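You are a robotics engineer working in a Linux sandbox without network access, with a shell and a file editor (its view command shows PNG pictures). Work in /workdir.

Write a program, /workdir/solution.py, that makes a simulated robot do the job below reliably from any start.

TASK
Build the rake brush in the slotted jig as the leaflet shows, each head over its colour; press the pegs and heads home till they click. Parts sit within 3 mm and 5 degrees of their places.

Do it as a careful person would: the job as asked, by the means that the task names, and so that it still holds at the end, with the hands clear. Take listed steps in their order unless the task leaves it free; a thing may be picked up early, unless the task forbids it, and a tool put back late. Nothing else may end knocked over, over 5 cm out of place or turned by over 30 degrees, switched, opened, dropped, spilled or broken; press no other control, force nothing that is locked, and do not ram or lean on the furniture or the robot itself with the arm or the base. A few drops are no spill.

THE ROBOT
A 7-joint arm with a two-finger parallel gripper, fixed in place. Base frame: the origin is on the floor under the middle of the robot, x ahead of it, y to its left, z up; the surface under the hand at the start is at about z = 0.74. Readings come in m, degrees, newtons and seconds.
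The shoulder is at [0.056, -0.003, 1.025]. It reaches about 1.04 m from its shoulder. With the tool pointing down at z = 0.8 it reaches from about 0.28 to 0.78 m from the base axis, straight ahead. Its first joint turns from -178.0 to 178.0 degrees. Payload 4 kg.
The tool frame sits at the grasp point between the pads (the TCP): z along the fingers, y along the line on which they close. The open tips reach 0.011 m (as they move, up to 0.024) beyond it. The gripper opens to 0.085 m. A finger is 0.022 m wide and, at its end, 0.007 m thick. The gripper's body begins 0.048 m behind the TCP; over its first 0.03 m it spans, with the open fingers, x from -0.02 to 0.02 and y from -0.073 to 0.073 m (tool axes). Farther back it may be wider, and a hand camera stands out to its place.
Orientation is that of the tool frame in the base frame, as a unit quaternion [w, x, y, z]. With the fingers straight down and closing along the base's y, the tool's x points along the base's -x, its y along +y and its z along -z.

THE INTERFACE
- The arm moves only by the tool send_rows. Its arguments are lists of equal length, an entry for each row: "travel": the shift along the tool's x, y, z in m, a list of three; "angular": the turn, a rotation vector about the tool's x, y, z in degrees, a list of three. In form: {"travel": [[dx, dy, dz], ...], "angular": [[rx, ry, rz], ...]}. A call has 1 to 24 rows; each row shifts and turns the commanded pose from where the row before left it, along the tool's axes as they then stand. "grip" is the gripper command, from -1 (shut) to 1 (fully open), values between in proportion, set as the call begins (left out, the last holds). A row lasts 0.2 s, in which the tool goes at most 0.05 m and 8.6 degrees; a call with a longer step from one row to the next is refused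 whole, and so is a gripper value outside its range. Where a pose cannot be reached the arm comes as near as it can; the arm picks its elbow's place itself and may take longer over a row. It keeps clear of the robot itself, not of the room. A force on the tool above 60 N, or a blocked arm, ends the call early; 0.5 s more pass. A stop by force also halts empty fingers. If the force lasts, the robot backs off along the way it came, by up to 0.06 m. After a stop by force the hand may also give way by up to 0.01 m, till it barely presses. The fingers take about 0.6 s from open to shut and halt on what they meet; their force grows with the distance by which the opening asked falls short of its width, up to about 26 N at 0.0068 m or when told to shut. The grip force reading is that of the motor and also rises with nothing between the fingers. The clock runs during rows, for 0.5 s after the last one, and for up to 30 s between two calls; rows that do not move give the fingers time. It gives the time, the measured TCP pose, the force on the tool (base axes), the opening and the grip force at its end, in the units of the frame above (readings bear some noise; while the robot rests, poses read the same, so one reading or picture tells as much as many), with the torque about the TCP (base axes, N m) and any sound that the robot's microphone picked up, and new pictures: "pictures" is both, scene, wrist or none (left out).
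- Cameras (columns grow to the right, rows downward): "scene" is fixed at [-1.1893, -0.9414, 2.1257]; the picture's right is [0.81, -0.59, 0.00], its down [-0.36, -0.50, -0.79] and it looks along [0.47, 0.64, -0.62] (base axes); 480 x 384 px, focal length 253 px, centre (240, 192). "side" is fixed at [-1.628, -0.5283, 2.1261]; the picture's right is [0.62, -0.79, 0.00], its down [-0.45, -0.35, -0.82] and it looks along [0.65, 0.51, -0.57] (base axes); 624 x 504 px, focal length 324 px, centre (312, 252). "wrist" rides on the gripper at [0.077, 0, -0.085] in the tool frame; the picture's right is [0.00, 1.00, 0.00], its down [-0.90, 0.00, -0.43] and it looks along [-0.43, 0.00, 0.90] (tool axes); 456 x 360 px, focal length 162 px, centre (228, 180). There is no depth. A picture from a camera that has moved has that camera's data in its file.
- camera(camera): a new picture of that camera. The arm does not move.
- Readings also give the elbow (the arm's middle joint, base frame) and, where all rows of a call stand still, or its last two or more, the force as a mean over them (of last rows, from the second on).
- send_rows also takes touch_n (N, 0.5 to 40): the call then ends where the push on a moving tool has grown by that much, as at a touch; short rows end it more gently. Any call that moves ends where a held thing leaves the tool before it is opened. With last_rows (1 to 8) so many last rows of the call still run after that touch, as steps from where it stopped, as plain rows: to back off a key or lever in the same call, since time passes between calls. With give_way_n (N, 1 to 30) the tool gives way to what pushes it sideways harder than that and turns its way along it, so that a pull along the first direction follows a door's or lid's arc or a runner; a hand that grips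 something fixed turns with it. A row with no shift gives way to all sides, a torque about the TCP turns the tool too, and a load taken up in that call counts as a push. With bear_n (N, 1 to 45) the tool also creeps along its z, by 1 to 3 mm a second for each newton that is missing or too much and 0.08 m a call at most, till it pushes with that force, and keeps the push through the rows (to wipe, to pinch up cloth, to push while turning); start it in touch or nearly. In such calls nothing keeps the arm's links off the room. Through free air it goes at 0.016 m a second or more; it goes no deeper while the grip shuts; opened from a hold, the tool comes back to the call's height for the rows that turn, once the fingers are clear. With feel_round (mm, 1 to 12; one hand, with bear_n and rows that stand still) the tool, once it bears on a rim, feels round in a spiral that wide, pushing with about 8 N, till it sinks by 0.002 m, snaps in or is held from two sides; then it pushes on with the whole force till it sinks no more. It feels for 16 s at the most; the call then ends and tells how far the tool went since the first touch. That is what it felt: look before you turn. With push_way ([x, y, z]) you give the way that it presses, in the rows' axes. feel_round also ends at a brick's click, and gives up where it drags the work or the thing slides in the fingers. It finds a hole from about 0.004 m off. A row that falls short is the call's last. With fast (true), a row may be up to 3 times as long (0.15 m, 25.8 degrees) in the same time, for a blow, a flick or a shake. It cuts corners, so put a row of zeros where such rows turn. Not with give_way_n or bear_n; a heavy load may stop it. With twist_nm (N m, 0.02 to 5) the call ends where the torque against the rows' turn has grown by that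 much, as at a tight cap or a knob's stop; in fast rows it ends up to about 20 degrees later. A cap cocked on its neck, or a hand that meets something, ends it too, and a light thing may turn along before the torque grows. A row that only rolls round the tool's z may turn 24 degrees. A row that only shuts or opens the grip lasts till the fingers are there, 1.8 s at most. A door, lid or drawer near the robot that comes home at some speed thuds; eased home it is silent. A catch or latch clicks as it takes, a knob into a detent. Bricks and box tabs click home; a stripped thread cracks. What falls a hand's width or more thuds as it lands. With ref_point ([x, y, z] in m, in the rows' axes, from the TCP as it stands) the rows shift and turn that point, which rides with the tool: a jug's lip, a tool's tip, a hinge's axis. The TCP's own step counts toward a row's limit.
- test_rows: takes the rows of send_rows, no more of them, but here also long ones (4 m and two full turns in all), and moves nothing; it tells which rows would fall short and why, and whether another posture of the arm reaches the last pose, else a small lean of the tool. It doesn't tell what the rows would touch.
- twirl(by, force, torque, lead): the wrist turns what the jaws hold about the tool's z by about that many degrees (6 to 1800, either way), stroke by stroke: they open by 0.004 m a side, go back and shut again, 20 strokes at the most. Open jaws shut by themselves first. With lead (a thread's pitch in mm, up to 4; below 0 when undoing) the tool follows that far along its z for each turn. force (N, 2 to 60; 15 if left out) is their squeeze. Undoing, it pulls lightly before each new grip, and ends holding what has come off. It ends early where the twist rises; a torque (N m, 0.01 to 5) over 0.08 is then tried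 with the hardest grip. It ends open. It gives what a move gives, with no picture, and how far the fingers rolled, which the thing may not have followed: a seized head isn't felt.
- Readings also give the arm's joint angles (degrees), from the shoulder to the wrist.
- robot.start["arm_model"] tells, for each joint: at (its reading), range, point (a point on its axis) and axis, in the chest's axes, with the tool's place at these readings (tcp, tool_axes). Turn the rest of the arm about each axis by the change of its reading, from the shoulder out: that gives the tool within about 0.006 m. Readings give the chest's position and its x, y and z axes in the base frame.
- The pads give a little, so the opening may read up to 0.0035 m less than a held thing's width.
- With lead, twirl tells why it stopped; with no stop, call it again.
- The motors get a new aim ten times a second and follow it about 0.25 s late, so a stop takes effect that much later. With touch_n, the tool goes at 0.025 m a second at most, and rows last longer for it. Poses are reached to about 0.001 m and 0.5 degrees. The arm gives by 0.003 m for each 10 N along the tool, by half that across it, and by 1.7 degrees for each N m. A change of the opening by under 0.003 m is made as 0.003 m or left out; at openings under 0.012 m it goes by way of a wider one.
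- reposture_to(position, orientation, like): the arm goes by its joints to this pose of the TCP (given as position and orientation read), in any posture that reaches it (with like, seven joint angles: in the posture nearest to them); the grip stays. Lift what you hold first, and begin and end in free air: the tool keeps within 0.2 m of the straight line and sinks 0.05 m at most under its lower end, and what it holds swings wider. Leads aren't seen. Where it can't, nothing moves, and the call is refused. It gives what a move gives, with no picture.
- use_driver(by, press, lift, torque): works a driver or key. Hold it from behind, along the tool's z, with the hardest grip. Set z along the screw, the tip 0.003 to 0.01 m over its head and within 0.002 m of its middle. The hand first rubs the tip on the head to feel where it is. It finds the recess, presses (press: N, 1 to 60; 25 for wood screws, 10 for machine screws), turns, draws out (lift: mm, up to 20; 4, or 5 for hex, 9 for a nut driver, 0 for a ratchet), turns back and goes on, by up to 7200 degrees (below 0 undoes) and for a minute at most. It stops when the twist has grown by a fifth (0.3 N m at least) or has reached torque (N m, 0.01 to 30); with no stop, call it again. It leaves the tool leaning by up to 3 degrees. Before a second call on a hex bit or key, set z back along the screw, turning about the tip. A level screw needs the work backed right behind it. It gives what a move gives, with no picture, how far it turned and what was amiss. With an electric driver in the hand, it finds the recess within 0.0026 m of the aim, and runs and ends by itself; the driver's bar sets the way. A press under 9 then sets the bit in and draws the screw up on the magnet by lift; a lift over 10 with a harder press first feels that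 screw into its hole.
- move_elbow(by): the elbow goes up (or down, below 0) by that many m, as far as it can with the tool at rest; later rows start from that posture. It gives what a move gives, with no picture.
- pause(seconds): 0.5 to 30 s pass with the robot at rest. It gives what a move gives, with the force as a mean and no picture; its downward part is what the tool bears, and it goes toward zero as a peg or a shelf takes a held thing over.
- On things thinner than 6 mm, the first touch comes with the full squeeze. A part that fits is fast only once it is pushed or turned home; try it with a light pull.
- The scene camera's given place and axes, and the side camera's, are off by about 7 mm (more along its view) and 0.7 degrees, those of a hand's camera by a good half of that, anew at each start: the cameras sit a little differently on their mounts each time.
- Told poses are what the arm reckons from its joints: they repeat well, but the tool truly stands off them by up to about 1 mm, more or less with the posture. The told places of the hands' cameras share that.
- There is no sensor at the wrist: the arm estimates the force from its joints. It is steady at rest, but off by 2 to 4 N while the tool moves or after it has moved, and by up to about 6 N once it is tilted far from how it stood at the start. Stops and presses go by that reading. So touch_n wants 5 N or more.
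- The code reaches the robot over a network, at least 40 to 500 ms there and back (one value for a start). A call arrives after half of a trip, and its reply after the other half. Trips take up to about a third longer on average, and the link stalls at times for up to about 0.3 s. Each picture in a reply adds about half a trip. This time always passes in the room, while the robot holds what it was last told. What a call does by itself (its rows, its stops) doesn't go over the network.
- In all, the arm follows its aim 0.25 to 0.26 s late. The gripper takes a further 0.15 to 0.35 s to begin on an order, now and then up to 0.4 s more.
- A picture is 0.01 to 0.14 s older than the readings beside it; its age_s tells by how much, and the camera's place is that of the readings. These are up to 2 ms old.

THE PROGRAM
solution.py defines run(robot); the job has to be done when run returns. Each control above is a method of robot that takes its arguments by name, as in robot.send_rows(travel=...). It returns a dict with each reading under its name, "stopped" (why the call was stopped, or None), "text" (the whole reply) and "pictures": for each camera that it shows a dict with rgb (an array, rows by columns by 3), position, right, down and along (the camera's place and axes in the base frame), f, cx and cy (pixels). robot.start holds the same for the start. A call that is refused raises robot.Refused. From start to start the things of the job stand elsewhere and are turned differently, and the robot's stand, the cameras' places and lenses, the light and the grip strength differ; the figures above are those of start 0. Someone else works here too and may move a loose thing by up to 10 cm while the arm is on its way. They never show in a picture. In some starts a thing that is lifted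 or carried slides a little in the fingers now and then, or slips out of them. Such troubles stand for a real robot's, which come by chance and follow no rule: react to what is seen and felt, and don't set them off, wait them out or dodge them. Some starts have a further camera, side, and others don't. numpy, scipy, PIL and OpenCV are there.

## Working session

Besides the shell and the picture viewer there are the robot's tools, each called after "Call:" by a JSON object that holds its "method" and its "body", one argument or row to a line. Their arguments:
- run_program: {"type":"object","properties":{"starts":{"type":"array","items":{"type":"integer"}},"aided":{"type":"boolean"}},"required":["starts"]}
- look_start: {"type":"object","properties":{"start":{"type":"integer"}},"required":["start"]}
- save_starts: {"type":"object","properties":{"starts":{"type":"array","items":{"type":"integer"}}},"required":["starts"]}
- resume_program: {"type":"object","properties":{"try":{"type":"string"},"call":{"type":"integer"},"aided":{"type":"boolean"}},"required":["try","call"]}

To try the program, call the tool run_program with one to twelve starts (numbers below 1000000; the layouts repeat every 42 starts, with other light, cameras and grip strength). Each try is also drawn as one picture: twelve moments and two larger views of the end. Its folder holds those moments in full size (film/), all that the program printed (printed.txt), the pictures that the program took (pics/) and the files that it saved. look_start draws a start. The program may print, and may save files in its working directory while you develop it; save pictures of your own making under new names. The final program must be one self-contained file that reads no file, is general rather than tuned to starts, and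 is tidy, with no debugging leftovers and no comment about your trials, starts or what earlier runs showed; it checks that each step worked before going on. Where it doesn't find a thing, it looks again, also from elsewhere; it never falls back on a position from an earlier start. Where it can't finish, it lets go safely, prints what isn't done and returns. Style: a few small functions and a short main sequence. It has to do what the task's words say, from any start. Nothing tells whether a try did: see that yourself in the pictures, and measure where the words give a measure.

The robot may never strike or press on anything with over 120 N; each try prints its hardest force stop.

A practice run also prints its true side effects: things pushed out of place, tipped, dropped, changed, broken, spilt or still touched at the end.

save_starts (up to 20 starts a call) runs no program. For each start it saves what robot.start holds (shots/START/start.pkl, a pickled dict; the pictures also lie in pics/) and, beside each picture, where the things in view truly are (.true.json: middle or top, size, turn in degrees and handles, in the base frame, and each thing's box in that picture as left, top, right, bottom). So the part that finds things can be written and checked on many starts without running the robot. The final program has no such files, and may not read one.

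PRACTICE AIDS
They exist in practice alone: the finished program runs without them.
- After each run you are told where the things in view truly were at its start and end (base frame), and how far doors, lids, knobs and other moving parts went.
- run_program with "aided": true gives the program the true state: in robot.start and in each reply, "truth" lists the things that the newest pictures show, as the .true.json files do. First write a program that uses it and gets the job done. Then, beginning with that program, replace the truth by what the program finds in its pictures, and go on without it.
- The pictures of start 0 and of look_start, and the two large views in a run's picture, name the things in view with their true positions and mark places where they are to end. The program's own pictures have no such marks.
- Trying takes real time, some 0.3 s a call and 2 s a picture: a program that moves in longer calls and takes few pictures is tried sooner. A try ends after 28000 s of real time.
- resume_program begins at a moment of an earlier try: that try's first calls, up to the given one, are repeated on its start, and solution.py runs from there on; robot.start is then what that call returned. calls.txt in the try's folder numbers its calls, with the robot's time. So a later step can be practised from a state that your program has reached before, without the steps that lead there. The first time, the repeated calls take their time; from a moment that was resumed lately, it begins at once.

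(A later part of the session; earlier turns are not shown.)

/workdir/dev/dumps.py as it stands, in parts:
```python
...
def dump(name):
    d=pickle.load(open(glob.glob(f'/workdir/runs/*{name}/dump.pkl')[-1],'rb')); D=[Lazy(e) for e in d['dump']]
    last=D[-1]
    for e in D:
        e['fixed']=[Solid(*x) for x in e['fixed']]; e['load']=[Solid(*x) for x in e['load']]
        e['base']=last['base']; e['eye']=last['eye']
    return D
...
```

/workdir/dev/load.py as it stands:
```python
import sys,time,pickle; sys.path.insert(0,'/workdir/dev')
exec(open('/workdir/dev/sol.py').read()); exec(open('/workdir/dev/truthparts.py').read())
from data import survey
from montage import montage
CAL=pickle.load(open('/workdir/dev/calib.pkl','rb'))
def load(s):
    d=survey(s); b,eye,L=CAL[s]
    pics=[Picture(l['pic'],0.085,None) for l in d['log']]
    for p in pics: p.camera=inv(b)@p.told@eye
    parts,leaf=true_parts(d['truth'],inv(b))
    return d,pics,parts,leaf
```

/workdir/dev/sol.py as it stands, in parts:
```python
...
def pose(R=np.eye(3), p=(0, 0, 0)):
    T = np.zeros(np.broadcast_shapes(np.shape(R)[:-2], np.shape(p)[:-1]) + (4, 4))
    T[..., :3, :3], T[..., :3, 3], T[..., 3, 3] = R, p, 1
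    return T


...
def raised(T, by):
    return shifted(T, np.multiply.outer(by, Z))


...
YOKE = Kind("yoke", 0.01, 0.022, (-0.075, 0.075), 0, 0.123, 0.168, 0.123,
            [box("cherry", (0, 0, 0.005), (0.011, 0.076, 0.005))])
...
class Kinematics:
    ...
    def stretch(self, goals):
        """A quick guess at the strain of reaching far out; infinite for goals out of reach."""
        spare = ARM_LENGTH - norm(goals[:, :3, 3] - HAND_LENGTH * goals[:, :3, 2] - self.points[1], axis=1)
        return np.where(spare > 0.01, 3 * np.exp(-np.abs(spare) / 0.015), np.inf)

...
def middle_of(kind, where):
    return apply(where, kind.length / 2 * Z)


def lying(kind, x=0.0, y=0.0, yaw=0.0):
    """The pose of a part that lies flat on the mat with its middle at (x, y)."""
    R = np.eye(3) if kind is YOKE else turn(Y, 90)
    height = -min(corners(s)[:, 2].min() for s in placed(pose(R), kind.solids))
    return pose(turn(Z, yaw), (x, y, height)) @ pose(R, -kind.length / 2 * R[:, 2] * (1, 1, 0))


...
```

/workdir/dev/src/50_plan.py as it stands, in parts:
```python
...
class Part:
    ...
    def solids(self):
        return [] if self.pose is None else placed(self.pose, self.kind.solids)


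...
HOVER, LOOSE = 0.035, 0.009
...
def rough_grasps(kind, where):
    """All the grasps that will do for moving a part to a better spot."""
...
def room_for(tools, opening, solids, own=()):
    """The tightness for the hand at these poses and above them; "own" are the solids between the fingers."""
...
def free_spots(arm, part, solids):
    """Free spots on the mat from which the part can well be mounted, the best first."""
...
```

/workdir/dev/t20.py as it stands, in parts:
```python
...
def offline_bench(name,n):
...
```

```bash
cd /workdir/dev; cat src/50_plan.py src/55_look.py
```

```text
# ---------------------------------------------------------------- choosing grasps

class Part:
    """A part of the brush, with its pose as last known (None: not found) and the pose meant for it."""

    def __init__(self, kind, place=0.0, rack=None):
        self.kind, self.home = kind, pose(p=(0, place, kind.home))
        self.pose = self.rack = rack
        self.racked, self.mounted, self.seated = rack is not None, False, False
        self.attempts, self.parked = 0, False

    def solids(self):
        return [] if self.pose is None else placed(self.pose, self.kind.solids)


# A hold is the part's pose in the tool frame once the fingers have shut; a gape is their opening before that.
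Grasps = namedtuple("Grasps", "tools holds costs width")
Plan = namedtuple("Plan", "cost width gape hold pick pick_posture goal put_posture")
HOVER, LOOSE = 0.035, 0.009


def spins(kind, step):
    """The turns about its own axis after which a part looks the same."""
    return pose(turn(Z, np.arange(0, 360, 180 if kind in (STOCK, YOKE) else step)))


def tools_at(R, middle, bite, width):
    """Tool poses whose tips reach by "bite" beyond a middle, as far as the mat lets them; and that bite."""
    overhang = 0.011 * np.abs(R[:, 2, 0]) + (width / 2 + 0.011) * np.abs(R[:, 2, 1]) + 0.0018
    deepest = (middle[:, 2] - floor_under(middle) - overhang) / np.maximum(-R[:, 2, 2], 0.1)
    bite = np.minimum(bite, deepest - 0.3 * (0.012 - bite))
    return pose(R, middle + (bite - tip_reach(width))[:, None] * R[:, :, 2]), bite


def side_grasps(kind, where, least_bite=-1):
    """Grasps across a part's length."""
    low, high = kind.grippable
    frames = where @ spins(kind, 15) @ (pose(np.array([Z, X, Y]).T, 0.0085 * Z) if kind is YOKE else np.eye(4))
    places = np.linspace(low, high, 1 + int((high - low) / (0.0149 if kind is YOKE else 0.0029)))
    frame, place, lean, bite, side = grid(range(len(frames)), places, np.arange(0, 151, 7.5), (0.012, 0.007, 0.002),
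                                          (0, 180)).reshape(-1, 5).T
    frames = frames[frame.astype(int)]
    R = frames[:, :3, :3] @ turn(Y, lean) @ DOWN @ turn(Z, side)
    tools, bite = tools_at(R, frames[:, :3, 3] + place[:, None] * frames[:, :3, 2], bite, kind.width)
    along, lean = np.arange(low, high, 0.001), np.radians(lean)[:, None]
    across, behind = (along - place[:, None]) * np.sin(lean), (along - place[:, None]) * np.cos(lean) + bite[:, None]
    on_pad = (np.abs(across) < 0.0105) & (behind > 0.0005) & (behind < 0.035)
    contact = on_pad.sum(1)
    lever = np.abs((on_pad * along).sum(1) / np.maximum(contact, 1) - kind.balance)
    shallow = np.maximum(0.006 - (behind * on_pad).max(1), 0)
    costs = 0.06 * np.maximum(20 - contact, 0) + 25 * lever + 200 * shallow + 2 * np.abs(R[:, 2, 1]) + 0.8 * (1 + R[:, 2, 2])
    usable = (R[:, 2, 2] < -0.4) & (contact > 6) & (bite > least_bite)
    return Grasps(tools[usable], inv(tools[usable]) @ where, costs[usable], kind.width)


def end_grasps(kind, where):
    """Grasps from end to end, for a round part that lies too close to something for one across it."""
    spin, aside, bite, side = grid(np.arange(0, 360, 7.5), np.arange(-3, 4) * 0.003, (0.012, 0.005), (0, 180)).reshape(-1, 4).T
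    R = where[:3, :3] @ turn(Z, spin) @ turn(X, 90) @ turn(Z, side)
    tools, bite = tools_at(R, middle_of(kind, where) + aside[:, None] * R[:, :, 0], bite, kind.length)
    costs = 2.5 + 80 * np.abs(aside) - 60 * bite + 1 + R[:, 2, 2]
    usable = (R[:, 2, 2] < -0.6) & (bite > 0.001) & (kind not in (STOCK, YOKE))
    return Grasps(tools[usable], inv(tools[usable]) @ where, costs[usable], kind.length)


def askew(grasps, count=8000):
    """Some of these grasps made askew and off centre, leaving it to the fingers to draw the part straight."""
    chosen = RANDOM.permutation(np.resize(np.arange(len(grasps.costs)), count * bool(len(grasps.costs))))
    skew, off = RANDOM.uniform(-1, 1, (2, len(chosen)))
    tips = grasps.tools[chosen] @ pose(p=tip_reach(grasps.width) * Z)
    tools = (pose(turn(Z, 30 * skew) @ tips[:, :3, :3], tips[:, :3, 3])
             @ pose(p=np.outer(0.006 * off, Y) - tip_reach(grasps.width) * Z))
    return Grasps(tools, grasps.holds[chosen], grasps.costs[chosen] + 0.5 + 2 * skew ** 2 + 0.5 * off ** 2, grasps.width)


def rough_grasps(kind, where):
    """All the grasps that will do for moving a part to a better spot."""
    grasps = [side_grasps(kind._replace(grippable=(0.001, 0.065)) if kind is CANE else kind, where), end_grasps(kind, where)]
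    if kind is PEG:
        shank = side_grasps(kind._replace(width=0.0055, grippable=(0.001, 0.024)), where, least_bite=0.002)
        grasps.append(shank._replace(costs=shank.costs + 1.5))
    return grasps + [askew(g) for g in grasps]


def above_the_mat(solids):
    return [s for s in solids if s.stuff not in ("mat", "tape")]


def tightness(stacks, balls, solids):
    """A cost for passing close to things at any of these stacks of poses; infinite for no room."""
    gaps = np.full(len(stacks[0]), 0.005)
    for poses in stacks:
        free = gaps > 0.0006
        if free.any():
            gaps[free] = np.minimum(gaps[free], clearance(poses[free], balls, solids, 0.005))
    return np.where(gaps > 0.0006, 4 * np.exp(-np.abs(gaps) / 0.001), np.inf)


def room_for(tools, opening, solids, own=()):
    """The tightness for the hand at these poses and above them; "own" are the solids between the fingers."""
    balls, things = hand_balls(opening), above_the_mat(solids)
    cost = np.where(clearance(tools, balls, [MAT], 0.004) > 0.0006, 0, np.inf)
    for heights, obstacles in (((0, 0.015, 0.04, 0.08, 0.13), things), ((0, 0.006, 0.015), own)):
        free = np.isfinite(cost)
        cost[free] += tightness([raised(tools[free], h) for h in heights], balls, obstacles)
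    return cost


def plan_move(arm, own, grasps, goals, solids, limit):
    """The best way, under that limit of cost, to take a part with the solids "own" to one of the goals; or None."""
    steep = -grasps.holds[:, 2, :3] @ goals[:, 2, :3].T
    stretch = arm.kinematics.stretch(raised(grasps.tools, HOVER / 2))
    costs = np.where(steep > 0.35, (grasps.costs + stretch)[:, None] + 1.5 * (1 - steep), np.inf)
    gapes = np.clip(grasps.width + np.array([0.017, 0.026, 0.011, 0.006]), 0.0125, FULL_OPENING)
    order = np.argsort(costs.min(1))
    best = None
    for batch in np.array_split(order, 1 + len(order) // 200):
        if not len(batch) or costs[batch[0]].min() + 0.8 > limit:
            break
        shut = room_for(grasps.tools[batch], grasps.width, solids)
        tight = np.maximum([room_for(grasps.tools[batch], gape, solids, own) for gape in gapes], shut)
        cost = costs[batch] + tight.min(0)[:, None]
        i, j = np.nonzero(cost < limit)
        puts = goals[j] @ inv(grasps.holds[batch[i]])
        tight_put = np.maximum(room_for(puts, grasps.width, solids), room_for(puts, grasps.width + LOOSE, solids))
        cost = cost[i, j] + tight_put + arm.kinematics.stretch(puts)
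        chosen = [k for k in np.argsort(cost)[:30] if cost[k] < limit]
        if not chosen:
            continue
        gape, i, j = gapes[tight.argmin(0)[i[chosen]]], batch[i[chosen]], j[chosen]
        q_pick, pick_strain = arm.kinematics.postures(raised(grasps.tools[i], HOVER / 2), arm.q)
        q_put, put_strain = arm.kinematics.postures(raised(puts[chosen], HOVER / 2), q_pick, calm=0.5)
        cost = cost[chosen] + pick_strain + put_strain
        k = cost.argmin()
        if cost[k] < limit:
            limit = cost[k]
            best = Plan(limit, grasps.width, gape[k], grasps.holds[i[k]], grasps.tools[i[k]], q_pick[k], goals[j[k]], q_put[k])
    return best


def plan_mounting(arm, part, where, solids, limit):
    kind = part.kind
    goals = raised(part.home, kind.release - kind.home) @ spins(kind, 30 if kind is PEG else 90)
    return plan_move(arm, placed(where, kind.solids), side_grasps(kind, where), goals, solids, limit)


def free_spots(arm, part, solids):
    """Free spots on the mat from which the part can well be mounted, the best first."""
    kind = part.kind
    spots = np.array([lying(kind, *spot) for spot in
                      grid((-0.15, -0.12, -0.09), np.arange(-0.27, 0.28, 0.03), (0, 90, 270)).reshape(-1, 3)])
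    gaps = clearance(spots, balls_in(kind.solids), above_the_mat(solids), 0.04)
    middles = np.array([middle_of(kind, spot) for spot in spots])
    appeal = (100 * gaps - 2 * norm(middles - middle_of(kind, part.pose), axis=1) - 2 * np.abs(middles[:, 1])
              - 10 * np.abs(middles[:, 0] + 0.12))
    for limit in (4.5, 7):
        for i in np.argsort(-appeal)[:12]:
            if gaps[i] > 0.01 and plan_mounting(arm, part, spots[i], solids, limit):
                yield spots[i]


def plan_parking(arm, part, solids, later=()):
    """A move to a free spot from which the part can well be mounted, also once the "later" solids stand."""
    best = None
    for spot in islice(free_spots(arm, part, [*solids, *later]), 1):
        for grasps in rough_grasps(part.kind, part.pose):
            goals = raised(spot, 0.0005) @ spins(part.kind, 15)
            best = plan_move(arm, part.solids(), grasps, goals, solids, best.cost if best else 14) or best
    return best


def rate_shoves(arm, part, solids, heading, length, aside, gap, lean_x, lean_y, spin):
    """For these strokes of the shut fingers: their first poses, their shifts, their costs and which have room."""
    things, hand = above_the_mat(solids), hand_balls(0)
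    balls, middle = balls_in(part.solids()), middle_of(part.kind, part.pose)
    ways, lean = turn(Z, heading) @ X, np.c_[lean_x, lean_y, 0 * spin]
    strokes = length[:, None] * ways
    behind = np.max((middle - balls[:, :3]) @ ways.T + balls[:, 3:], 0) + gap
    R = Rotation.from_rotvec(np.radians(lean)).as_matrix() @ turn(Z, spin) @ DOWN
    starts = middle - behind[:, None] * ways + aside[:, None] * np.cross(Z, ways)
    tools, _ = tools_at(R, starts, 0.012, 0)
    way_in = [tools @ pose(p=-back * Z) for back in (0, 0.02, 0.05, 0.08)]
    way_on = [shifted(tools, share * strokes) for share in (0.25, 0.5, 0.75, 1)]
    room = [clearance(pose(p=share * strokes + 0.002 * Z), balls, things, 0.04) for share in (0.2, 0.45, 0.7, 0.9)]
    gaps = [clearance(poses, hand, things, 0.002) for poses in way_in + way_on]
    gaps += [clearance(tools, hand, [MAT] + part.solids()) + 0.001, middle[2] - floor_under(starts),
             np.min(room, 0) + 0.005, middle[0] + strokes[:, 0] + 0.17]
    lack = np.maximum(0.002 - np.array(gaps), 0)
    costs = (ways[:, 0] - 60 * room[-1] - 25 * length - 20 * norm(middle + strokes, axis=1)
             + 150 * np.abs(aside) + norm(lean, axis=1) / 60 + np.minimum(arm.kinematics.stretch(tools), 9)
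             + 400 * (lack.max(0) + lack.mean(0)))
    return tools, strokes, costs, lack.max(0) < 0.0014


def plan_shove(arm, part, solids):
    """The shut fingers' first pose, its posture and the level stroke that push a part into the open; or None."""
    low, high = np.array([(-180, 0.025, -0.008, 0.008, -55, -55, -180), (540, 0.12, 0.008, 0.016, 55, 55, 540)])
    guesses, found = RANDOM.uniform(low, high, (2500, 7)), []
    for spread in (0.07, 0.06, 0.05, 0.04, 0.03, 0.02, 0.01):
        tools, strokes, costs, free = rate_shoves(arm, part, solids, *guesses.T)
        found += [(tools, strokes, np.where(free, costs, np.inf))]
        best = guesses[np.argsort(costs)[:60]]
        scatter = RANDOM.normal(0, spread, (12, 60, 7)) * (300, 0.4, 0.05, 0.04, 200, 200, 400)
        guesses = np.vstack([best, np.clip(best + scatter, low, high).reshape(-1, 7)])
    tools, strokes, costs = map(np.concatenate, zip(*found))
    best = arm.kinematics.cheapest(tools, costs, arm.q)
    return best and (tools[best[0]], best[1], strokes[best[0]])


def plan_nudge(bench, part):
    """Like a shove, but it moves the leaflet back a little from a part at its foot, as far as is harmless."""
    foot, middle = bench.leaflet, apply(inv(bench.leaflet), middle_of(part.kind, part.pose))
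    length = min(0.025, 0.035 - norm((foot - bench.first_leaflet)[:3, 3]))
    if length < 0.008 or middle[0] < -0.04 or abs(middle[1]) > 0.22:
        return None
    y, lean, spin = grid(np.arange(-0.19, 0.2, 0.02), (-10, 0, 10, 20), range(0, 360, 30)).reshape(-1, 3).T
    tools = foot @ pose(turn(Y, lean) @ turn(Z, spin) @ DOWN, np.outer(y, Y) + (-0.002, 0, 0.024)) @ pose(p=-tip_reach(0) * Z)
    stroke = (length + 0.004) * foot[:3, 0]
    costs = 15 * np.abs(y - 0.7 * middle[1]) + room_for(tools, 0, bench.solids())
    costs += room_for(shifted(tools, stroke), 0, FIXED + bench.others() + placed(shifted(foot, stroke), LEAFLET))
    best = bench.arm.kinematics.cheapest(tools, costs, bench.arm.q)
    return best and (tools[best[0]], best[1], stroke)


# ---------------------------------------------------------------- looking

class Bench:
    """The robot at its bench, with what is known of the things there."""

    def __init__(self, robot):
        self.arm, self.eye = Arm(robot), np.eye(4)
        self.fixed, self.parts, self.held = [], [], None
        self.leaflet = self.first_leaflet = None

    def set_leaflet(self, foot):
        self.leaflet, self.fixed = foot, FIXED + placed(foot, LEAFLET)

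    def loose(self):
        return [part for part in self.parts if not part.mounted and not part.racked]

    def others(self, but=None):
        return [solid for part in self.parts if part is not but for solid in part.solids()]

    def solids(self, but=None):
        return self.fixed + self.others(but)

    def picture(self):
        picture = Picture(self.arm.rest(1, pictures="wrist")["pictures"]["wrist"], self.arm.opening, self.arm.q)
        picture.camera = self.arm.frame(picture.q) @ picture.told @ self.eye
        return picture

    def views(self, pictures):
        return [view_of(picture, self.fixed) for picture in pictures]

    def go(self, goals, costs):
        """Travels to the cheapest of these tool poses that has room and is within reach."""
        room = clearance(goals, self.arm.balls(), self.solids()) > 0.015
        best = self.arm.kinematics.cheapest(goals, np.where(room, costs, np.inf), self.arm.q)
        if not best:
            raise Trouble("no free pose is within reach")
        self.arm.travel(goals[best[0]], best[1], self.solids())

    def look(self, target, away, lean=0 * Z, roll=None, at=None):
        """A picture of the target from about so far away; the hand leans by the rotation vector "lean" (degrees)."""
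        slant, side, spin, farther = grid((0, 12, 25, 40), range(0, 360, 45), range(0, 360, 30), (1, 1.25, 1.6)).reshape(-1, 4).T
        R = turn(lean, norm(lean)) @ turn(Z, side) @ turn(Y, slant) @ turn(Z, spin - side) @ DOWN
        cameras = target - (away * farther)[:, None] * R[:, :, 2]
        costs = slant / 15 + 2 * farther + np.where((slant == 0) & (side > 0), np.inf, 0)
        if roll is not None:
            costs += 2 - 2 * np.cos(np.radians(spin - roll))
        if at is not None:
            costs += 3 * np.any([hit(target, cameras - target, solid) < 1 for solid in self.solids(at)], 0)
        self.go(pose(R, cameras - R @ CAMERA_MOUNT[:3, 3]), costs)
        return self.picture()


def spot_bench(bench, overviews, heading):
    """Adds a look over the table from high up; gives the bench's rough pose if racks, tapes and jig stand out."""
    bench.arm.rebase(np.eye(4))
    bench.fixed = [box("other", (0.8, 0, TABLE_HEIGHT), (0.6, 1.5, 0.15))]
    bench.go(pose(turn(Z, heading)) @ pose(turn(Y, -20) @ turn(Z, [180]) @ DOWN, (0.6, 0, TABLE_HEIGHT + 0.38)), 0)
    overviews.append(bench.picture())
    worth, place = guess_bench(overviews, TABLE_HEIGHT)
    if worth < 0.5:
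        raise Trouble("the jig isn't in sight")
    return place


def scan(bench, away=0.27):
    """Pictures of the whole mat."""
    loose = box("other", (0, 0, 0.04), (0.25, 0.45, 0.04))
    spots = [(-0.04, y, 0) for y in (0.27, 0.09, -0.09, -0.27)] + [(0.13, y, 0) for y in (-0.27, -0.09, 0.09, 0.27)]
    bench.fixed.append(loose)
    try:
        return [bench.look(np.array(spot), away, -15 * Y, roll=180) for spot in spots]
    finally:
        bench.fixed.pop()


def measure_bench(bench, place, zoom):
    """Fixes the bench frame, the camera's seat and the leaflet's place; gives the pictures taken for it."""
    bench.arm.rebase(place)
    bench.fixed = FIXED + [solid._replace(half=solid.half + (0.02, 0.11, 0)) for solid in placed(pose(p=(0.1, 0, 0)), LEAFLET)]
    pictures = scan(bench, 0.27 / zoom)
    for lean, roll in ((-35 * X - 20 * Y, 180), (8 * X, 270), (35 * X - 20 * Y, 180), (-8 * X, 90)):
        pictures.append(bench.look(0.046 * Z, 0.2 / zoom, lean, roll))
    pictures.append(bench.look(LABEL.pose[:3, 3], 0.22 / zoom, -42 * Y, roll=90))
    place, bench.eye, offsets, share = calibrate(pictures, bench.arm)
    if share < 0.5:
        raise Trouble("the jig's place couldn't be measured")
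    bench.arm.rebase(place, offsets)
    for picture in pictures:
        picture.camera = bench.arm.frame(picture.q) @ picture.told @ bench.eye
    bench.first_leaflet = find_leaflet(pictures, pose(p=0.12 * X), 0.12)
    bench.set_leaflet(bench.first_leaflet)
    return pictures


def read_label(pictures):
    """The kinds of head that the coloured squares on the jig ask for, from right to left."""
    spots = grid([-0.037], np.linspace(-0.005, 0.005, 5), np.linspace(0.025, 0.035, 5)).reshape(-1, 3) + np.outer(ROW, Y)[:, None]
    wanted = np.array([STUFFS[colour][:3] for colour in COLOURS])
    for picture in sorted(pictures, key=lambda p: angle_between(p.camera[:3, 3] - LABEL.pose[:3, 3], -X)):
        shades = np.median(np.log(sample(picture.rgb, picture.project(spots)) + 8) @ TO_SHADES, 1)
        misfit = norm((shades - shades.mean(0))[:, None] - (wanted - wanted.mean(0)), axis=2)
        squares, heads = linear_sum_assignment(misfit ** 2)
        if misfit[squares, heads].max() < 0.4:
            return [HEADS[i] for i in heads]
    raise Trouble("the colours on the jig couldn't be read")


def survey(bench):
    """Finds the bench and reads its label, from ever new viewpoints if need be; gives pictures and heads."""
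    overviews = [bench.picture()]
    for heading, zoom in ((0, 1), (45, 1.1), (-45, 0.9), (85, 1.05), (-85, 0.95), (20, 1), (-20, 1.15)):
        try:
            pictures = measure_bench(bench, spot_bench(bench, overviews, heading), zoom)
            return pictures, read_label(pictures)
        except Trouble as trouble:
            print(f"Looking again: {trouble}.")
    raise Trouble("the jig wasn't found")


def find_parts(bench, pictures):
    """Finds all the parts that lie about, the larger and gaudier ones first."""
    views = bench.views(pictures)
    for part in bench.loose():
        part.racked = part.rack is not None and fit_standing(part.kind, part.rack, views, bench.solids(part)) > -0.15
        part.pose = part.rack if part.racked else None
    for part in sorted(bench.loose(), key=lambda part: (part.kind is PEG, part.kind not in HEADS)):
        where, worth = find(part.kind, views, bench.fixed, bench.others(part))
        part.pose = where if worth > 0.1 else None


def look_over(bench):
    """Finds the leaflet and the loose parts anew."""
    pictures = scan(bench)
    bench.set_leaflet(find_leaflet(pictures, shifted(bench.leaflet, 0.009 * X), 0.02))
    find_parts(bench, pictures)


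def look_closely(bench, part):
    """Two pictures of a lying part, from either side of its length."""
    middle = middle_of(part.kind, part.pose)
    length = unit(part.pose[:3, 1 if part.kind in (STOCK, YOKE) else 2] * (1, 1, 0))
    return bench.views([bench.look(middle, 0.16, side * 18 * length, at=part) for side in (1, -1)])


def locate(bench, part):
    """Measures where a part lies now; searches near by, then all over, if it isn't where it was."""
    kind = part.kind
    for away in (0.27, 0.22, 0.3, 0.25):
        if part.pose is None:
            part.pose, _ = find(kind, bench.views(scan(bench, away)), bench.fixed, bench.others(part))
        views = look_closely(bench, part)
        where, worth = fit_lying(kind, part.pose, views, bench.solids(part))
        if worth < 0.45:
            near_by = find(kind, views, bench.fixed, bench.others(part), middle_of(kind, where))
            where, worth = max((where, worth), near_by, key=lambda fit: fit[1])
        moved = norm(middle_of(kind, where) - middle_of(kind, part.pose))
        part.pose = where if worth > 0.25 else None
        if worth > 0.25 and moved < 0.03:
            return
    raise Lost(f"the {kind.name} wasn't found")
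```

```bash
cd /workdir/dev; cat src/60_steps.py; cat debug.py; cat t20.py; cat build.sh; cat ed.py
```

```text
# ---------------------------------------------------------------- handling the parts

def pick(bench, part, plan, rough=False):
    """Takes the part as planned and lifts it; gives its pose in the tool frame."""
    arm = bench.arm
    part.attempts += 1
    arm.grip(plan.gape)
    arm.travel(raised(plan.pick, HOVER), plan.pick_posture, bench.solids())
    if arm.lower(plan.pick) > 0.003:
        raise Trouble(f"something is in the way at the {part.kind.name}")
    arm.grip(0)
    part.racked = False
    if not (0.003 < arm.opening < plan.width + 0.009 if rough else abs(arm.opening + 0.001 - plan.width) < 0.0035):
        arm.grip(plan.gape)
        raise Trouble(f"the fingers missed the {part.kind.name}")
    off = inv(arm.tool) @ plan.pick
    hold = nudged([off[0, 3], 0, off[2, 3], 0, off[0, 2], 0]) @ plan.hold
    arm.load, bench.held = placed(hold, part.kind.solids), (part, plan)
    arm.line(raised(arm.aim, HOVER))
    return hold


def let_go(bench):
    """Eases the push, opens the fingers and draws them back."""
    arm = bench.arm
    arm.line(arm.tool)
    arm.load, bench.held = [], None
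    arm.grip(max(arm.opening + LOOSE, 0.015))
    arm.line(arm.aim @ pose(p=-0.04 * Z))
    arm.line(raised(arm.aim, 0.04))


def lay_down(bench, put, posture):
    arm = bench.arm
    arm.travel(raised(put, HOVER), posture, bench.solids(bench.held[0]))
    arm.lower(put)
    let_go(bench)


def shove(bench, start, posture, stroke):
    """Pushes something along the mat with the shut finger tips."""
    arm, back = bench.arm, pose(p=-0.08 * Z)
    arm.grip(0)
    arm.travel(start @ back, posture, bench.solids())
    if arm.lower(start) < 0.003:
        arm.line(shifted(start, stroke), step=0.003, touch_n=12)
        arm.line(raised(start, 0.002))
    arm.line(start @ back)
    arm.grip(FULL_OPENING)


def push(arm, floor, most, steady=0.0):
    """Presses down in small steps till a click, the floor's height or that force; tells whether something resists.

    With "steady" above 0 it works against the arm's drifting aside.
    """
    clicks, idle, start, force = arm.clicks, arm.reading["contact_force"][2], arm.tool[:3, 3], 0
    while arm.clicks == clicks and force < most and arm.tool[2, 3] > floor and arm.aim[2, 3] > floor - 0.025:
        step = steady * (start - arm.tool[:3, 3]) * (1, 1, 0) - 0.002 * Z
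        force = arm.line(shifted(arm.aim, step), step=0.0015)["contact_force"][2] - idle
    return arm.tool[2, 3] - arm.aim[2, 3] > 0.002


def spiral(pitch, radius):
    """Level shifts along a spiral, about one pitch apart."""
    radii = pitch * np.sqrt(np.arange(np.pi * (radius / pitch) ** 2) / np.pi)
    return radii[:, None] * (turn(Z, 360 * radii / pitch) @ X)


def enter(arm, put, depth):
    """Lowers the tool toward "put", where the held part is by that depth in its hole; tells whether it went in.

    On the rim it feels round for the hole, with a push so light that the part doesn't turn in the fingers.
    """
    def aim_at(shift):
        arm.line(shifted(put, shift + (arm.tool[2, 3] - 0.003 - put[2, 3]) * Z))

    arm.lower(raised(put, depth + 0.006))
    shifts, tried, level = spiral(0.0019, 0.007), 0, arm.tool[2, 3]
    while arm.tool[2, 3] > put[2, 3] + 0.68 * depth:
        if tried == len(shifts):
            aim_at(shifts[0])
            return False
        aim_at(shifts[tried])
        sank = arm.tool[2, 3] < level - 0.0011
        if sank and tried:
            put = shifted(put, (arm.tool - put)[:3, 3] * (1, 1, 0))
        if sank or not tried:
            level = arm.tool[2, 3]
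        tried = 0 if sank else tried + 1
    arm.lower(put, step=0.003)
    return True


def insert(bench, part, plan):
    """Brings the part over its place and lowers it in, as far as it goes while it is held."""
    arm, kind, clicks = bench.arm, part.kind, bench.arm.clicks
    put, depth = plan.goal @ inv(pick(bench, part, plan)), kind.entry - kind.release
    arm.travel(raised(put, depth + 0.02), plan.put_posture, bench.solids(part))
    entered = enter(arm, put, depth)
    resists = kind is STOCK or push(arm, put[2, 3] - 0.004, 28 if kind in HEADS else 8)
    down = arm.tool[2, 3] < put[2, 3] + 0.003
    if arm.clicks == clicks and not (resists and (entered or down)):
        raise Trouble(f"the {kind.name} didn't go in")
    let_go(bench)
    part.pose, part.mounted = part.home, True
    part.seated = arm.clicks > clicks or kind in (CANE, YOKE) and down


def press_home(bench, part):
    """Presses on the part's top with the shut finger tips, till it clicks or stands firm at the right height."""
    arm, kind, clicks = bench.arm, part.kind, bench.arm.clicks
    slant, side, spin = grid((0, 15, 30), range(0, 360, 90), (90, 270)).reshape(-1, 3).T
    R = turn(Z, side) @ turn(Y, slant) @ turn(Z, spin - side) @ DOWN
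    arm.grip(0)
    left = []
    for y in (-PEG_PLACE, PEG_PLACE) if kind is YOKE else (0,):
        top = apply(part.home, (0, y, kind.length))
        goals = pose(R, top) @ pose(p=-tip_reach(0) * Z)
        bench.go(raised(goals, 0.06), slant / 10 + side % 180 / 90 + room_for(raised(goals, 0.007), 0, bench.solids(part)))
        goal = pose(arm.aim[:3, :3], top) @ pose(p=-tip_reach(0) * Z)
        arm.lower(goal, 6)
        firm = push(arm, goal[2, 3] - 0.005, 30 if kind in (PEG, *HEADS) else 8, steady=0.6)
        left.append(arm.tool[2, 3] - goal[2, 3] - np.abs(arm.tool[2, :2]) @ (0.0065, 0.007) if firm else -1)
        arm.line(raised(arm.tool, 0.05))
    part.seated = arm.clicks > clicks or np.abs(left).max() < 0.003
    if not part.seated and max(left) < 0:
        part.pose, part.mounted = None, False
        raise Trouble(f"the {kind.name} isn't in its place")
    if not part.seated:
        raise Trouble(f"the {kind.name} doesn't go home")


def get_clear(bench):
    """Puts back whatever the fingers hold, and lifts and opens them."""
    arm = bench.arm
    if arm.opening < 0.003:
        arm.load, bench.held = [], None
    arm.line(raised(arm.tool, 0.06 if bench.held else 0.03))
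    if bench.held:
        plan = bench.held[1]
        lay_down(bench, plan.pick, plan.pick_posture)
    arm.grip(FULL_OPENING)


# ---------------------------------------------------------------- the job

def built_before(bench, part):
    """The solids that the brush will have gained by this part's turn."""
    earlier = bench.parts[:bench.parts.index(part)]
    return [s for other in earlier if not other.mounted for s in placed(other.home, other.kind.solids)]


def neighbours(bench, part, reach):
    """The loose parts that come within that reach of this one, or of the space just over it; the nearest first."""
    balls, lifts = balls_in(part.solids()), pose(p=np.outer((0.006, 0.015, 0.03), Z))
    gaps = {other: clearance(lifts, balls, other.solids(), 1.0).min() for other in bench.loose() if other is not part}
    return sorted((other for other in gaps if gaps[other] < reach), key=gaps.get)


def lying_on(bench, part):
    return [other for other in neighbours(bench, part, -0.001)
            if middle_of(other.kind, other.pose)[2] > middle_of(part.kind, part.pose)[2] + 0.004]


def awkward(bench, part):
    """Whether the part had better be laid down afresh before it is mounted."""
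    tipped = part.kind is PEG and part.pose[2, 2] > 0.1 and not part.parked
    return not part.racked and (tipped or part.attempts > 1 or lying_on(bench, part) or propped(part.kind, part.pose))


def make_room(bench, part):
    """Moves the part to a better spot or, failing that, one that lies on it or next to it; gives the one moved."""
    for other in lying_on(bench, part) or [part] + neighbours(bench, part, 0.05):
        if other is not part:
            locate(bench, other)
        plan = other.attempts < 4 and plan_parking(bench.arm, other, bench.solids(other), built_before(bench, other))
        if plan:
            put = plan.goal @ inv(pick(bench, other, plan, rough=True))
            other.pose, other.attempts, other.parked = plan.goal, 0, True
            lay_down(bench, put, plan.put_posture)
            return other
    part.attempts = 0
    plan = plan_nudge(bench, part) or plan_shove(bench.arm, part, bench.solids(part))
    if not plan:
        raise Trouble(f"the fingers can't get at the {part.kind.name}")
    shove(bench, *plan)
    look_over(bench)
    return None


def clear_from_jig(bench, part):
    """Moves a part that the growing brush would shut in; tells whether that is settled."""
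    if part.pose is None or norm(middle_of(part.kind, part.pose)[:2] / (0.16, 0.19)) > 1:
        return True
    if plan_mounting(bench.arm, part, part.pose, bench.solids(part) + built_before(bench, part), 5):
        return True
    locate(bench, part)
    return make_room(bench, part) is part


def mount(bench, part):
    """Puts the part in its place, or does a step toward that; tells whether it is in."""
    if not part.mounted and not part.racked:
        try:
            locate(bench, part)
        except Lost:  # It may have fallen into its place; pressing there will tell.
            part.pose, part.mounted = part.home, True
    if not part.mounted:
        plan = not awkward(bench, part) and plan_mounting(bench.arm, part, part.pose, bench.solids(part), 7)
        if not plan:
            make_room(bench, part)
            return False
        insert(bench, part, plan)
    if not part.seated:
        press_home(bench, part)
    return True


def persist(step, bench, part, tries):
    """Repeats a step till it is done, with a fresh look over the mat after any trouble; tells whether it is."""
    upset = False
    for _ in range(tries):
        try:
            get_clear(bench)
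            if upset:
                look_over(bench)
            upset = False
            if step(bench, part):
                return True
        except (Trouble, bench.arm.robot.Refused) as trouble:
            print(f"Trying again: {trouble}.")
            upset = True
    return False


def build(bench):
    return all(part.seated or persist(mount, bench, part, 14) for part in bench.parts)


def withdraw(bench, _):
    bench.go(pose(turn(Z, range(0, 360, 30)) @ DOWN, (-0.15, 0, 0.32)), 0)
    return True


def run(robot):
    bench = Bench(robot)
    try:
        pictures, heads = survey(bench)
    except Trouble as trouble:
        print(f"Nothing is built: {trouble}.")
        return
    bench.parts = ([Part(STOCK)] + [Part(CANE, y, hole) for y, hole in zip(ROW, CANE_HOLES)] + [Part(YOKE)]
                   + [Part(PEG, y) for y in (-PEG_PLACE, PEG_PLACE)] + [Part(kind, y) for kind, y in zip(heads, ROW)])
    find_parts(bench, pictures)
    for part in bench.loose()[1:]:
        persist(clear_from_jig, bench, part, 5)
    if build(bench) and bench.arm.pops:
        for part in bench.parts:
            part.seated = part.kind in (STOCK, CANE, YOKE)
        build(bench)
    persist(withdraw, bench, None, 2)
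    undone = [part.kind.name for part in bench.parts if not part.seated]
    print(f"Not in place: {', '.join(undone)}." if undone else "The brush is built.")

# ======== DEBUG HOOKS (practice only)
import pickle, time, traceback
LOG=open('log.txt','w'); TRUTH={'all':[], 'last':[]}; DUMP=[]
def log(*a):
    print(*a,file=LOG,flush=True)
def mm(v,d=1): return np.round(np.array(v)*1000,d).tolist()
def tname(kind): return {'stock':'brush stock','cane':'short cane','yoke':'brush yoke','peg':'locking peg'}.get(kind.name) or kind.name.replace(' head',' brush head')
def truth_err(arm,kind,where):
    L=[t for t in TRUTH['last'] if t['name']==tname(kind)]
    if not L or where is None: return 'no truth'
    m=middle_of(kind,where); t=min(L,key=lambda t:norm(apply(arm.base,t['centre'])-m))
    return 'true-est %s tilt %.0f/%.0f'%(mm(apply(arm.base,t['centre'])-m),t['tilt'],angle_between(where[:3,2],Z))
class Spy:
    def __init__(s,robot): s.r=robot; s.start=robot.start; s.Refused=robot.Refused; s.n=0; s.arm=None
    def __getattr__(s,name):
        def call(**k):
            try: r=getattr(s.r,name)(**k)
            except s.Refused as e: log('   REFUSED',name,str(e)[:150]); raise
            s.n+=1
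            if r.get('truth'): TRUTH['last']=r['truth']
            base=s.arm.frame(np.radians(r['joint angles'])) if s.arm and 'joint angles' in r else np.eye(4)
            o={a:round(b,2) if isinstance(b,float) else b for a,b in k.items() if a not in('travel','angular','position','orientation','like','push_way','pictures')}
            extra={a:r[a] for a in r if a not in s.start and not a.startswith(('joints allow','mean','truth','stop')) and r[a]}
            if 'position' in r: log('   #%d t%.0f'%(s.n,r['time']),name[:4],o or '',mm(apply(base,r['position'])),'w%.1f'%(r['width']*1000),np.round(base[:3,:3]@r['contact_force'],1).tolist(),(r['stopped'] or '').replace('the force on the tool changed by as much as was asked','TOUCH')[:90],extra or '')
            return r
        return call
def hook(name,before=None,after=None):
    f=globals()[name]
    def g(*a,**k):
        if before: before(*a,**k)
        t0=time.process_time()
        try: r=f(*a,**k)
        except Trouble as e:
            if not hasattr(e,'seen'): log('!!',name,e); e.seen=1
            raise
        if after: after(r,time.process_time()-t0,*a,**k)
        return r
    globals()[name]=g
_B=Bench.__init__
def _init(self,robot):
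    global BENCH
    _B(self,robot); robot.arm=self.arm; BENCH=self
Bench.__init__=_init
_P=Bench.picture
def _pic(self):
    p=_P(self); r=self.arm.reading
    DUMP.append(dict(n=self.arm.robot.n,shot=r['pictures']['wrist'],opening=self.arm.opening,q=self.arm.q,offsets=self.arm.offsets,base=self.arm.base,eye=self.eye,tool=self.arm.tool,truth=r.get('truth'),load=[tuple(x) for x in self.arm.load],fixed=[tuple(x) for x in self.fixed],parts=[(x.kind.name,x.pose,x.mounted) for x in self.parts]))
    return p
Bench.picture=_pic
def peek(tag,kind,where):
    if BENCH.arm.robot.start.get('truth') is not None:
        BENCH.picture(); DUMP[-1].update(tag=tag,kind=kind.name,where=where); log('  ',tag,kind.name,truth_err(BENCH.arm,kind,where))
hook('guess_bench',after=lambda r,t,*a:log('guess',round(r[0],2),mm(r[1][:3,3]),'%.1fs'%t))
hook('calibrate',after=lambda r,t,*a:log('calib',round(r[3],2),np.degrees(r[2]).round(2),mm(r[0][:3,3]),'yaw %.2f'%np.degrees(np.arctan2(r[0][1,0],r[0][0,0])),mm(r[1][:3,3]),'%.1fs'%t))
hook('find_leaflet',after=lambda r,t,*a:log('leaflet',mm(r[:3,3])))
hook('read_label',after=lambda r,t,*a:log('label',[k.name for k in r]))
hook('find',after=lambda r,t,kind,*a:log('  find',kind.name,round(r[1],2),mm(middle_of(kind,r[0]),0),'%.1fs'%t))
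hook('locate',after=lambda r,t,b,p:log('  located',p.kind.name,mm(middle_of(p.kind,p.pose),0),truth_err(b.arm,p.kind,p.pose),'%.1fs'%t))
hook('fit_lying',after=lambda r,t,kind,*a:log('    fit',kind.name,round(r[1],2),mm(middle_of(kind,r[0]),0)))
hook('mount',before=lambda b,p:log('== mount',p.kind.name),after=lambda r,t,b,p:r and (get_clear(b),b.look(middle_of(p.kind,p.home)*(1,1,0)+(p.kind.home+p.kind.length)*Z,0.15,-30*Y),peek('mounted',p.kind,p.home)))
hook("pick",before=lambda b,p,pl,**k:log('  pick cost %.1f w%.0f/%.0f'%(pl.cost,pl.width*1000,pl.gape*1000),mm(pl.pick[:3,3],0),'z',pl.pick[:3,2].round(2),'goal',mm(pl.goal[:3,3],0),'put z',(pl.goal@inv(pl.hold))[:3,2].round(2)),after=lambda r,t,b,p,pl,**k:peek('held',p.kind,b.arm.tool@r))
hook('make_room',before=lambda b,p:log('== make room for',p.kind.name),after=lambda r,t,b,p:EVENTS.append(r.kind.name[:4] if r else 'SHOVE'))
hook('let_go',before=lambda b:b.held and peek('before release',b.held[0].kind,b.arm.tool@b.arm.load[0].pose@inv(b.held[0].kind.solids[0].pose)))
_L=Arm.lower
def _lower(self,goal,*a,**k):
    b=BENCH
    if b.held and not getattr(b,'hovered',None) is b.held:
        b.hovered=b.held; peek('hover',b.held[0].kind,self.tool@self.load[0].pose@inv(b.held[0].kind.solids[0].pose))
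    return _L(self,goal,*a,**k)
Arm.lower=_lower
hook('press_home',before=lambda b,p:log('  press',p.kind.name))
hook('plan_parking',after=lambda r,t,*a:log('  plan_parking',bool(r),'%.1fs'%t))
EVENTS=[]
_run=run
def run(robot):
    spy=Spy(robot)
    try: _run(spy)
    except Exception as e: log(traceback.format_exc()); print('EXC',repr(e)[:200])
    print('calls',spy.n,'t %.0f'%BENCH.arm.reading['time'],'mounted',sum(p.mounted for p in BENCH.parts),'clicks',BENCH.arm.clicks,'parked',*EVENTS,'cpu %.0f'%time.process_time())
    for e in DUMP: e['frame']=BENCH.arm.frame(e['q'])
    pickle.dump(dict(dump=DUMP,start={k:v for k,v in robot.start.items() if k not in('pictures',)}),open('dump.pkl','wb'))
def _ent(r,t,arm,put,rim):
    n=arm.robot.n-ENT[-1]; log('  enter',r,'calls',n,'off',mm((arm.tool-put)[:3,3]))
    if n>10: EVENTS.append('[%s %d %s]'%(BENCH.held[0].kind.name[:4],n,mm((arm.tool-put)[:2,3],0)))
hook('enter',before=lambda *a:ENT.append(BENCH.arm.robot.n),after=_ent)
ENT=[]
exec(open('/workdir/dev/dumps.py').read())
np.set_printoptions(precision=2,suppress=True,linewidth=150)
def offline_bench(name,n):
    D=dump(name); start=pickle.load(open(glob.glob(f'/workdir/runs/*{name}/dump.pkl')[-1],'rb'))['start']
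    e=[x for x in D if x['n']<=n][-1]
    class R: pass
    r=R(); r.start=start; b=Bench(r); b.arm.rebase(inv(e['base'])); b.fixed=e['fixed']; b.first_leaflet=b.leaflet=b.fixed[-2].pose@inv(LEAFLET[0].pose)
    for (nme,w,m),y in zip(e['parts'],[0,*ROW,0,-PEG_PLACE,PEG_PLACE,*ROW]):
        b.parts.append(Part(KINDS[nme],y)); b.parts[-1].pose=w; b.parts[-1].mounted=m
    b.arm.travel=lambda g,q,s:print('go',g[:3,3]*1000,g[:3,2],np.degrees(q)); b.picture=lambda:None
    return b
if __name__=='__main__':
    b=offline_bench('020_start9',370); y=b.parts[6]; m=middle_of(YOKE,y.pose); print(m,y.pose[:3,1])
    for side in (1,-1):
        try: b.look(m,0.16,side*18*y.pose[:3,1],at=y)
        except Trouble as t: print(t)
#!/bin/bash
# build.sh [extra.py ...] : concatenates src/*.py (and extras) into solution.py and dev/sol.py
cd /workdir/dev
cat src/*.py > sol.py
cat sol.py "$@" > ../solution.py
python -m py_compile ../solution.py && wc -l ../solution.py
def sub(f,a,b):
    s=open('/workdir/dev/src/'+f).read(); assert s.count(a)==1,(f,a,s.count(a)); open('/workdir/dev/src/'+f,'w').write(s.replace(a,b))
def between(f,a,b,new):
    s=open('/workdir/dev/src/'+f).read(); i=s.index(a); j=s.index(b,i) if b else len(s); open('/workdir/dev/src/'+f,'w').write(s[:i]+new+s[j:])
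```

```bash
cd /workdir/dev; cat dumps.py; cat t29.py; grep -n -A12 "mount yoke" ../runs/028_start28/log.txt | head -60
```

```text
exec(open('/workdir/dev/load.py').read())
import glob
class Lazy(dict):
    def __missing__(e,k):
        if k!='pic': raise KeyError(k)
        p=Picture(e['shot'],e['opening'],e.get('q')); p.camera=e.get('frame',e['base'])@p.told@e['eye']; e['pic']=p; return p
def dump(name):
    d=pickle.load(open(glob.glob(f'/workdir/runs/*{name}/dump.pkl')[-1],'rb')); D=[Lazy(e) for e in d['dump']]
    last=D[-1]
    for e in D:
        e['fixed']=[Solid(*x) for x in e['fixed']]; e['load']=[Solid(*x) for x in e['load']]
        e['base']=last['base']; e['eye']=last['eye']
    return D
def bgr(p): return p.rgb[...,::-1].astype('u1').copy()
KINDS={k.name:k for k in [STOCK,CANE,YOKE,PEG]+HEADS}
def tname(kind): return {'stock':'brush stock','cane':'short cane','yoke':'brush yoke','peg':'locking peg'}.get(kind.name) or kind.name.replace(' head',' brush head')
def true_of(e):
    k=KINDS[e['kind']]; L=[t for t in e['truth'] if t['name']==tname(k)]; m=middle_of(k,e['where'])
    if not L: return None
    t=min(L,key=lambda t:norm(apply(e['base'],t['centre'])-m)); d=apply(e['base'],t['centre'])-m
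    return (d,t) if norm(d)<0.03 else None
# coverage: random lying parts near the built brush; which can be mounted / parked / shoved
exec(open('/workdir/dev/t20.py').read().split("if __name__")[0])
import sys
name,kind,N=sys.argv[1],sys.argv[2],int(sys.argv[3]); b=offline_bench(name,9999); rng=np.random.default_rng(int(sys.argv[4]) if len(sys.argv)>4 else 0)
k={'peg':8,'head':12,'cane':4}[kind]; part=b.parts[k]
for i,p in enumerate(b.parts): p.pose=p.home if i<k else None; p.mounted=i<k; p.racked=False
res=[]
while len(res)<N:
    x,y=rng.uniform(-0.08,0.13),rng.uniform(-0.16,0.16); w=lying(part.kind,x,y,rng.uniform(0,360)); w=raised(w,floor_under(middle_of(part.kind,w)))
    g=clearance(w[None],balls_in(part.kind.solids),above_the_mat(b.solids(part)))[0]
    if g<-0.001 or (g>0.006): continue
    part.pose=w; t=time.time()
    r='park' if plan_parking(b.arm,part,b.solids(part)) else None
    t1=time.time()-t
    if not r:
        s=plan_shove(b.arm,part,b.solids(part)); r='shove %s z%s'%((s[2]*1000).round(),s[0][:3,2].round(1)) if s else 'NONE'
        print((middle_of(part.kind,w)*1000).round(),w[:2,2].round(1),r,'%.1fs %.1fs'%(t1,time.time()-t-t1),flush=True)
    res.append(r[:4])
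print({r:res.count(r) for r in set(res)})
389:== mount yoke
390-   #306 t540 repo  [10.1, -150.2, 155.8] w85.1 [-1.3, 0.4, 1.3]  
391-   #307 t543 repo  [53.7, -268.9, 56.9] w85.1 [-1.1, 0.1, 1.3]  
392-   #308 t544 send  [53.8, -268.7, 57.4] w85.1 [-1.5, 0.5, 0.6]  
393-   #309 t546 repo  [54.5, -261.8, 57.3] w85.1 [0.3, 0.6, 0.7]  
394-   #310 t547 send  [54.4, -262.0, 57.3] w85.1 [0.1, 0.7, 0.7]  
395-    fit yoke 0.7 [146.0, -281.0, 5.0]
396-  located yoke [146.0, -281.0, 5.0] true-est [-1.1, 0.1, 0.0] tilt 0/0 2.0s
397-== make room for yoke
398-  plan_parking False 0.6s
399-   #311 t563 send {'grip': -1.0} [54.4, -262.0, 57.3] w0.0 [0.3, 0.7, 0.7]  
400-   #312 t565 repo  [44.7, -248.4, 96.2] w0.0 [0.5, 0.5, 1.0]  
401-   #313 t569 send {'touch_n': 7} [82.5, -266.1, 28.4] w0.0 [0.2, 0.5, 1.4]  
--
445:== mount yoke
446-   #340 t642 repo  [94.8, -224.7, 96.2] w85.1 [-0.5, 0.2, 1.4]  
447-   #341 t643 repo  [95.9, -224.0, 66.8] w85.1 [-0.2, -0.7, 2.0]  
448-   #342 t644 send  [95.9, -224.1, 67.1] w85.1 [-0.2, -0.6, 2.0]  
449-   #343 t647 repo  [106.8, -226.2, 84.0] w85.1 [-0.5, 0.3, 0.5]  
450-   #344 t648 send  [106.9, -226.2, 84.3] w85.1 [-0.6, 0.3, 0.5]  
451-    fit yoke 0.71 [198.0, -294.0, 5.0]
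452-  located yoke [198.0, -294.0, 5.0] true-est [-1.0, 0.4, 0.0] tilt 0/0 1.8s
453-== make room for yoke
454-  plan_parking False 0.5s
455-   #345 t659 send {'grip': -1.0} [107.1, -226.5, 84.0] w0.0 [-0.4, 1.0, 0.7]  
456-   #346 t662 repo  [79.6, -265.3, 94.0] w0.0 [-0.9, 0.4, 1.0]  
457-   #347 t666 send {'touch_n': 7} [121.5, -285.0, 29.5] w0.0 [-0.8, -0.3, 1.7]  
--
502:== mount yoke
503-   #375 t739 repo  [106.0, -264.5, 75.5] w84.7 [-1.5, 0.1, 0.8]  
504-   #376 t740 send  [105.8, -263.9, 75.5] w84.7 [-1.6, 0.4, 0.4]  
505-   #377 t743 repo  [116.5, -211.7, 136.7] w84.7 [-0.7, 0.2, 0.7]  
506-   #378 t744 send  [116.5, -211.9, 136.5] w84.7 [-0.7, 0.3, 0.6]  
507-    fit yoke 0.72 [221.0, -296.0, 5.0]
508-  located yoke [221.0, -296.0, 5.0] true-est [-0.6, 1.0, 0.0] tilt 0/0 1.6s
509-== make room for yoke
510-  plan_parking False 0.4s
511-   #379 t753 send {'grip': -1.0} [116.5, -211.9, 136.6] w0.0 [-0.6, 0.3, 0.6]  
512-   #380 t756 repo  [90.2, -270.4, 92.2] w0.0 [-1.1, -0.9, 1.0]  
513-   #381 t760 send {'touch_n': 7} [135.0, -290.5, 28.6] w0.0 [-0.4, 1.0, 1.8]  
514-   #382 t764 send {'touch_n': 12} [205.4, -287.5, 29.8] w0.0 [-1.1, -0.7, 2.7]  {'out of reach, approached as far as the arm can': 'row 15 (row 15: joint 4 at its end (1 is at the shoulder); short by 0.005 m and 0.0 degrees)'}
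--
558:== mount yoke
559-   #409 t833 repo  [116.8, -265.2, 75.8] w85.1 [-1.1, -0.1, 1.8]  
560-   #410 t835 send  [115.8, -266.5, 75.6] w85.1 [-0.7, 0.3, 1.7]  
561-!! locate no free pose is within reach
562-   #411 t837 send  [116.1, -266.5, 105.6] w85.1 [-0.8, 0.3, 0.4]  
563-   #412 t838 send {'grip': 1.0} [116.2, -266.5, 105.3] w85.1 [-1.1, 0.5, 1.2]  
564-   #413 t840 repo  [116.7, -266.4, 225.5] w85.1 [-1.4, -0.4, 1.0]  
565-   #414 t844 repo  [-23.0, 2.3, 226.3] w85.1 [-0.9, -0.8, 1.9]  
566-   #415 t846 repo  [-162.7, 270.4, 226.4] w85.1 [-0.9, 0.3, 0.6]  
567-   #416 t848 repo  [-162.7, 269.8, 159.2] w85.1 [-1.0, 0.6, 0.7]  
568-   #417 t849 send  [-162.6, 269.8, 159.7] w85.1 [-1.1, 0.6, 0.6]  
569-   #418 t852 repo  [-162.2, 89.5, 159.3] w85.1 [-1.2, 0.6, -1.1]  
570-   #419 t853 send  [-162.2, 89.8, 159.1] w85.1 [-1.2, 0.6, -0.9]  
--
602:== mount yoke
603-   #434 t898 repo  [116.0, -265.4, 75.7] w85.1 [-0.7, 0.1, 1.7]  
604-   #435 t900 send  [116.0, -266.4, 75.5] w85.1 [-0.6, 1.1, 1.0]  
605-!! locate no free pose is within reach
```

```bash
cd /workdir/dev; cat > t40.py <<'EOF'
exec(open('/workdir/dev/t20.py').read().split("if __name__")[0])
b=offline_bench('028_start28',310); part=b.parts[6]
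part.pose=lying(YOKE,0.146,-0.281,0)
D=dump('028_start28'); e=[x for x in D if x['n']<=340][-1]; print(e['n'])
part.pose=[x for x in D if x['n']>=311][0]['parts'][6][1]
print(middle_of(YOKE,part.pose),part.pose[:3,1],'leaflet',b.leaflet[:3,3], 'shoulder',b.arm.kinematics.points[1])
for p in b.parts: print(p.kind.name,None if p.pose is None else middle_of(p.kind,p.pose)*1000)
sol=b.solids(part)
print('spots',[middle_of(YOKE,s) for s in islice(free_spots(b.arm,part,sol),2)])
for g in rough_grasps(YOKE,part.pose):
    if not len(g.costs): continue
    st=b.arm.kinematics.stretch(raised(g.tools,HOVER/2)); ok=np.isfinite(st)
    room=room_for(g.tools[ok],g.width,sol)
    print(len(g.costs),ok.sum(),np.isfinite(room).sum())
    if ok.any():
        c=g.costs[ok]+st[ok]+room; i=np.argsort(c)[:5]; print(c[i],g.tools[ok][i][:,:3,3]*1000,g.tools[ok][i][:,:3,2])
EOF
timeout 300 python t40.py
```

```text
337
[ 0.15 -0.28  0.  ] [-0.58 -0.82  0.  ] leaflet [0.13 0.02 0.  ] shoulder [-0.61  0.15  0.28]
stock [ 0.  0. 62.]
cane [  0. -44. 135.]
cane [  0. -22. 135.]
cane [  0.   0. 135.]
cane [  0.  22. 135.]
cane [  0.  44. 135.]
yoke [ 146.39 -281.39    5.  ]
peg [-121.54   -5.95    6.5 ]
peg [-120. -210.    7.]
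hemp head [-120.   270.     9.8]
heather head [-124.67 -126.35    9.3 ]
rush head [-186.39  -82.5     9.3 ]
pine head [  84.94 -104.76   14.61]
flax head [ -61.5  -327.11    9.3 ]
spots [array([-0.12,  0.12,  0.01]), array([-0.12,  0.12,  0.01])]
2076 0 0
8000 0 0
```

```bash
cd /workdir; ls runs/028_start28/ runs/028_start28/film | head -40; ls runs/028_start28/pics | head -40
```

```text
runs/028_start28/:
calls.txt
dump.pkl
film
film.png
log.txt
pics
printed.txt
solution.py

runs/028_start28/film:
00_0s.png
01_43s.png
02_117s.png
03_166s.png
04_241s.png
05_332s.png
06_509s.png
07_708s.png
08_881s.png
09_1038s.png
10_1281s.png
11_1472s.png
000_scene.json
000_scene.png
000_side.json
000_side.png
000_wrist.json
000_wrist.png
001_wrist.json
001_wrist.png
006_wrist.json
006_wrist.png
009_wrist.json
009_wrist.png
011_wrist.json
011_wrist.png
014_wrist.json
014_wrist.png
017_wrist.json
017_wrist.png
019_wrist.json
019_wrist.png
022_wrist.json
022_wrist.png
025_wrist.json
025_wrist.png
027_wrist.json
027_wrist.png
031_wrist.json
031_wrist.png
038_wrist.json
038_wrist.png
041_wrist.json
041_wrist.png
046_wrist.json
046_wrist.png
050_wrist.json
050_wrist.png
061_wrist.json
061_wrist.png
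066_wrist.json
066_wrist.png
```

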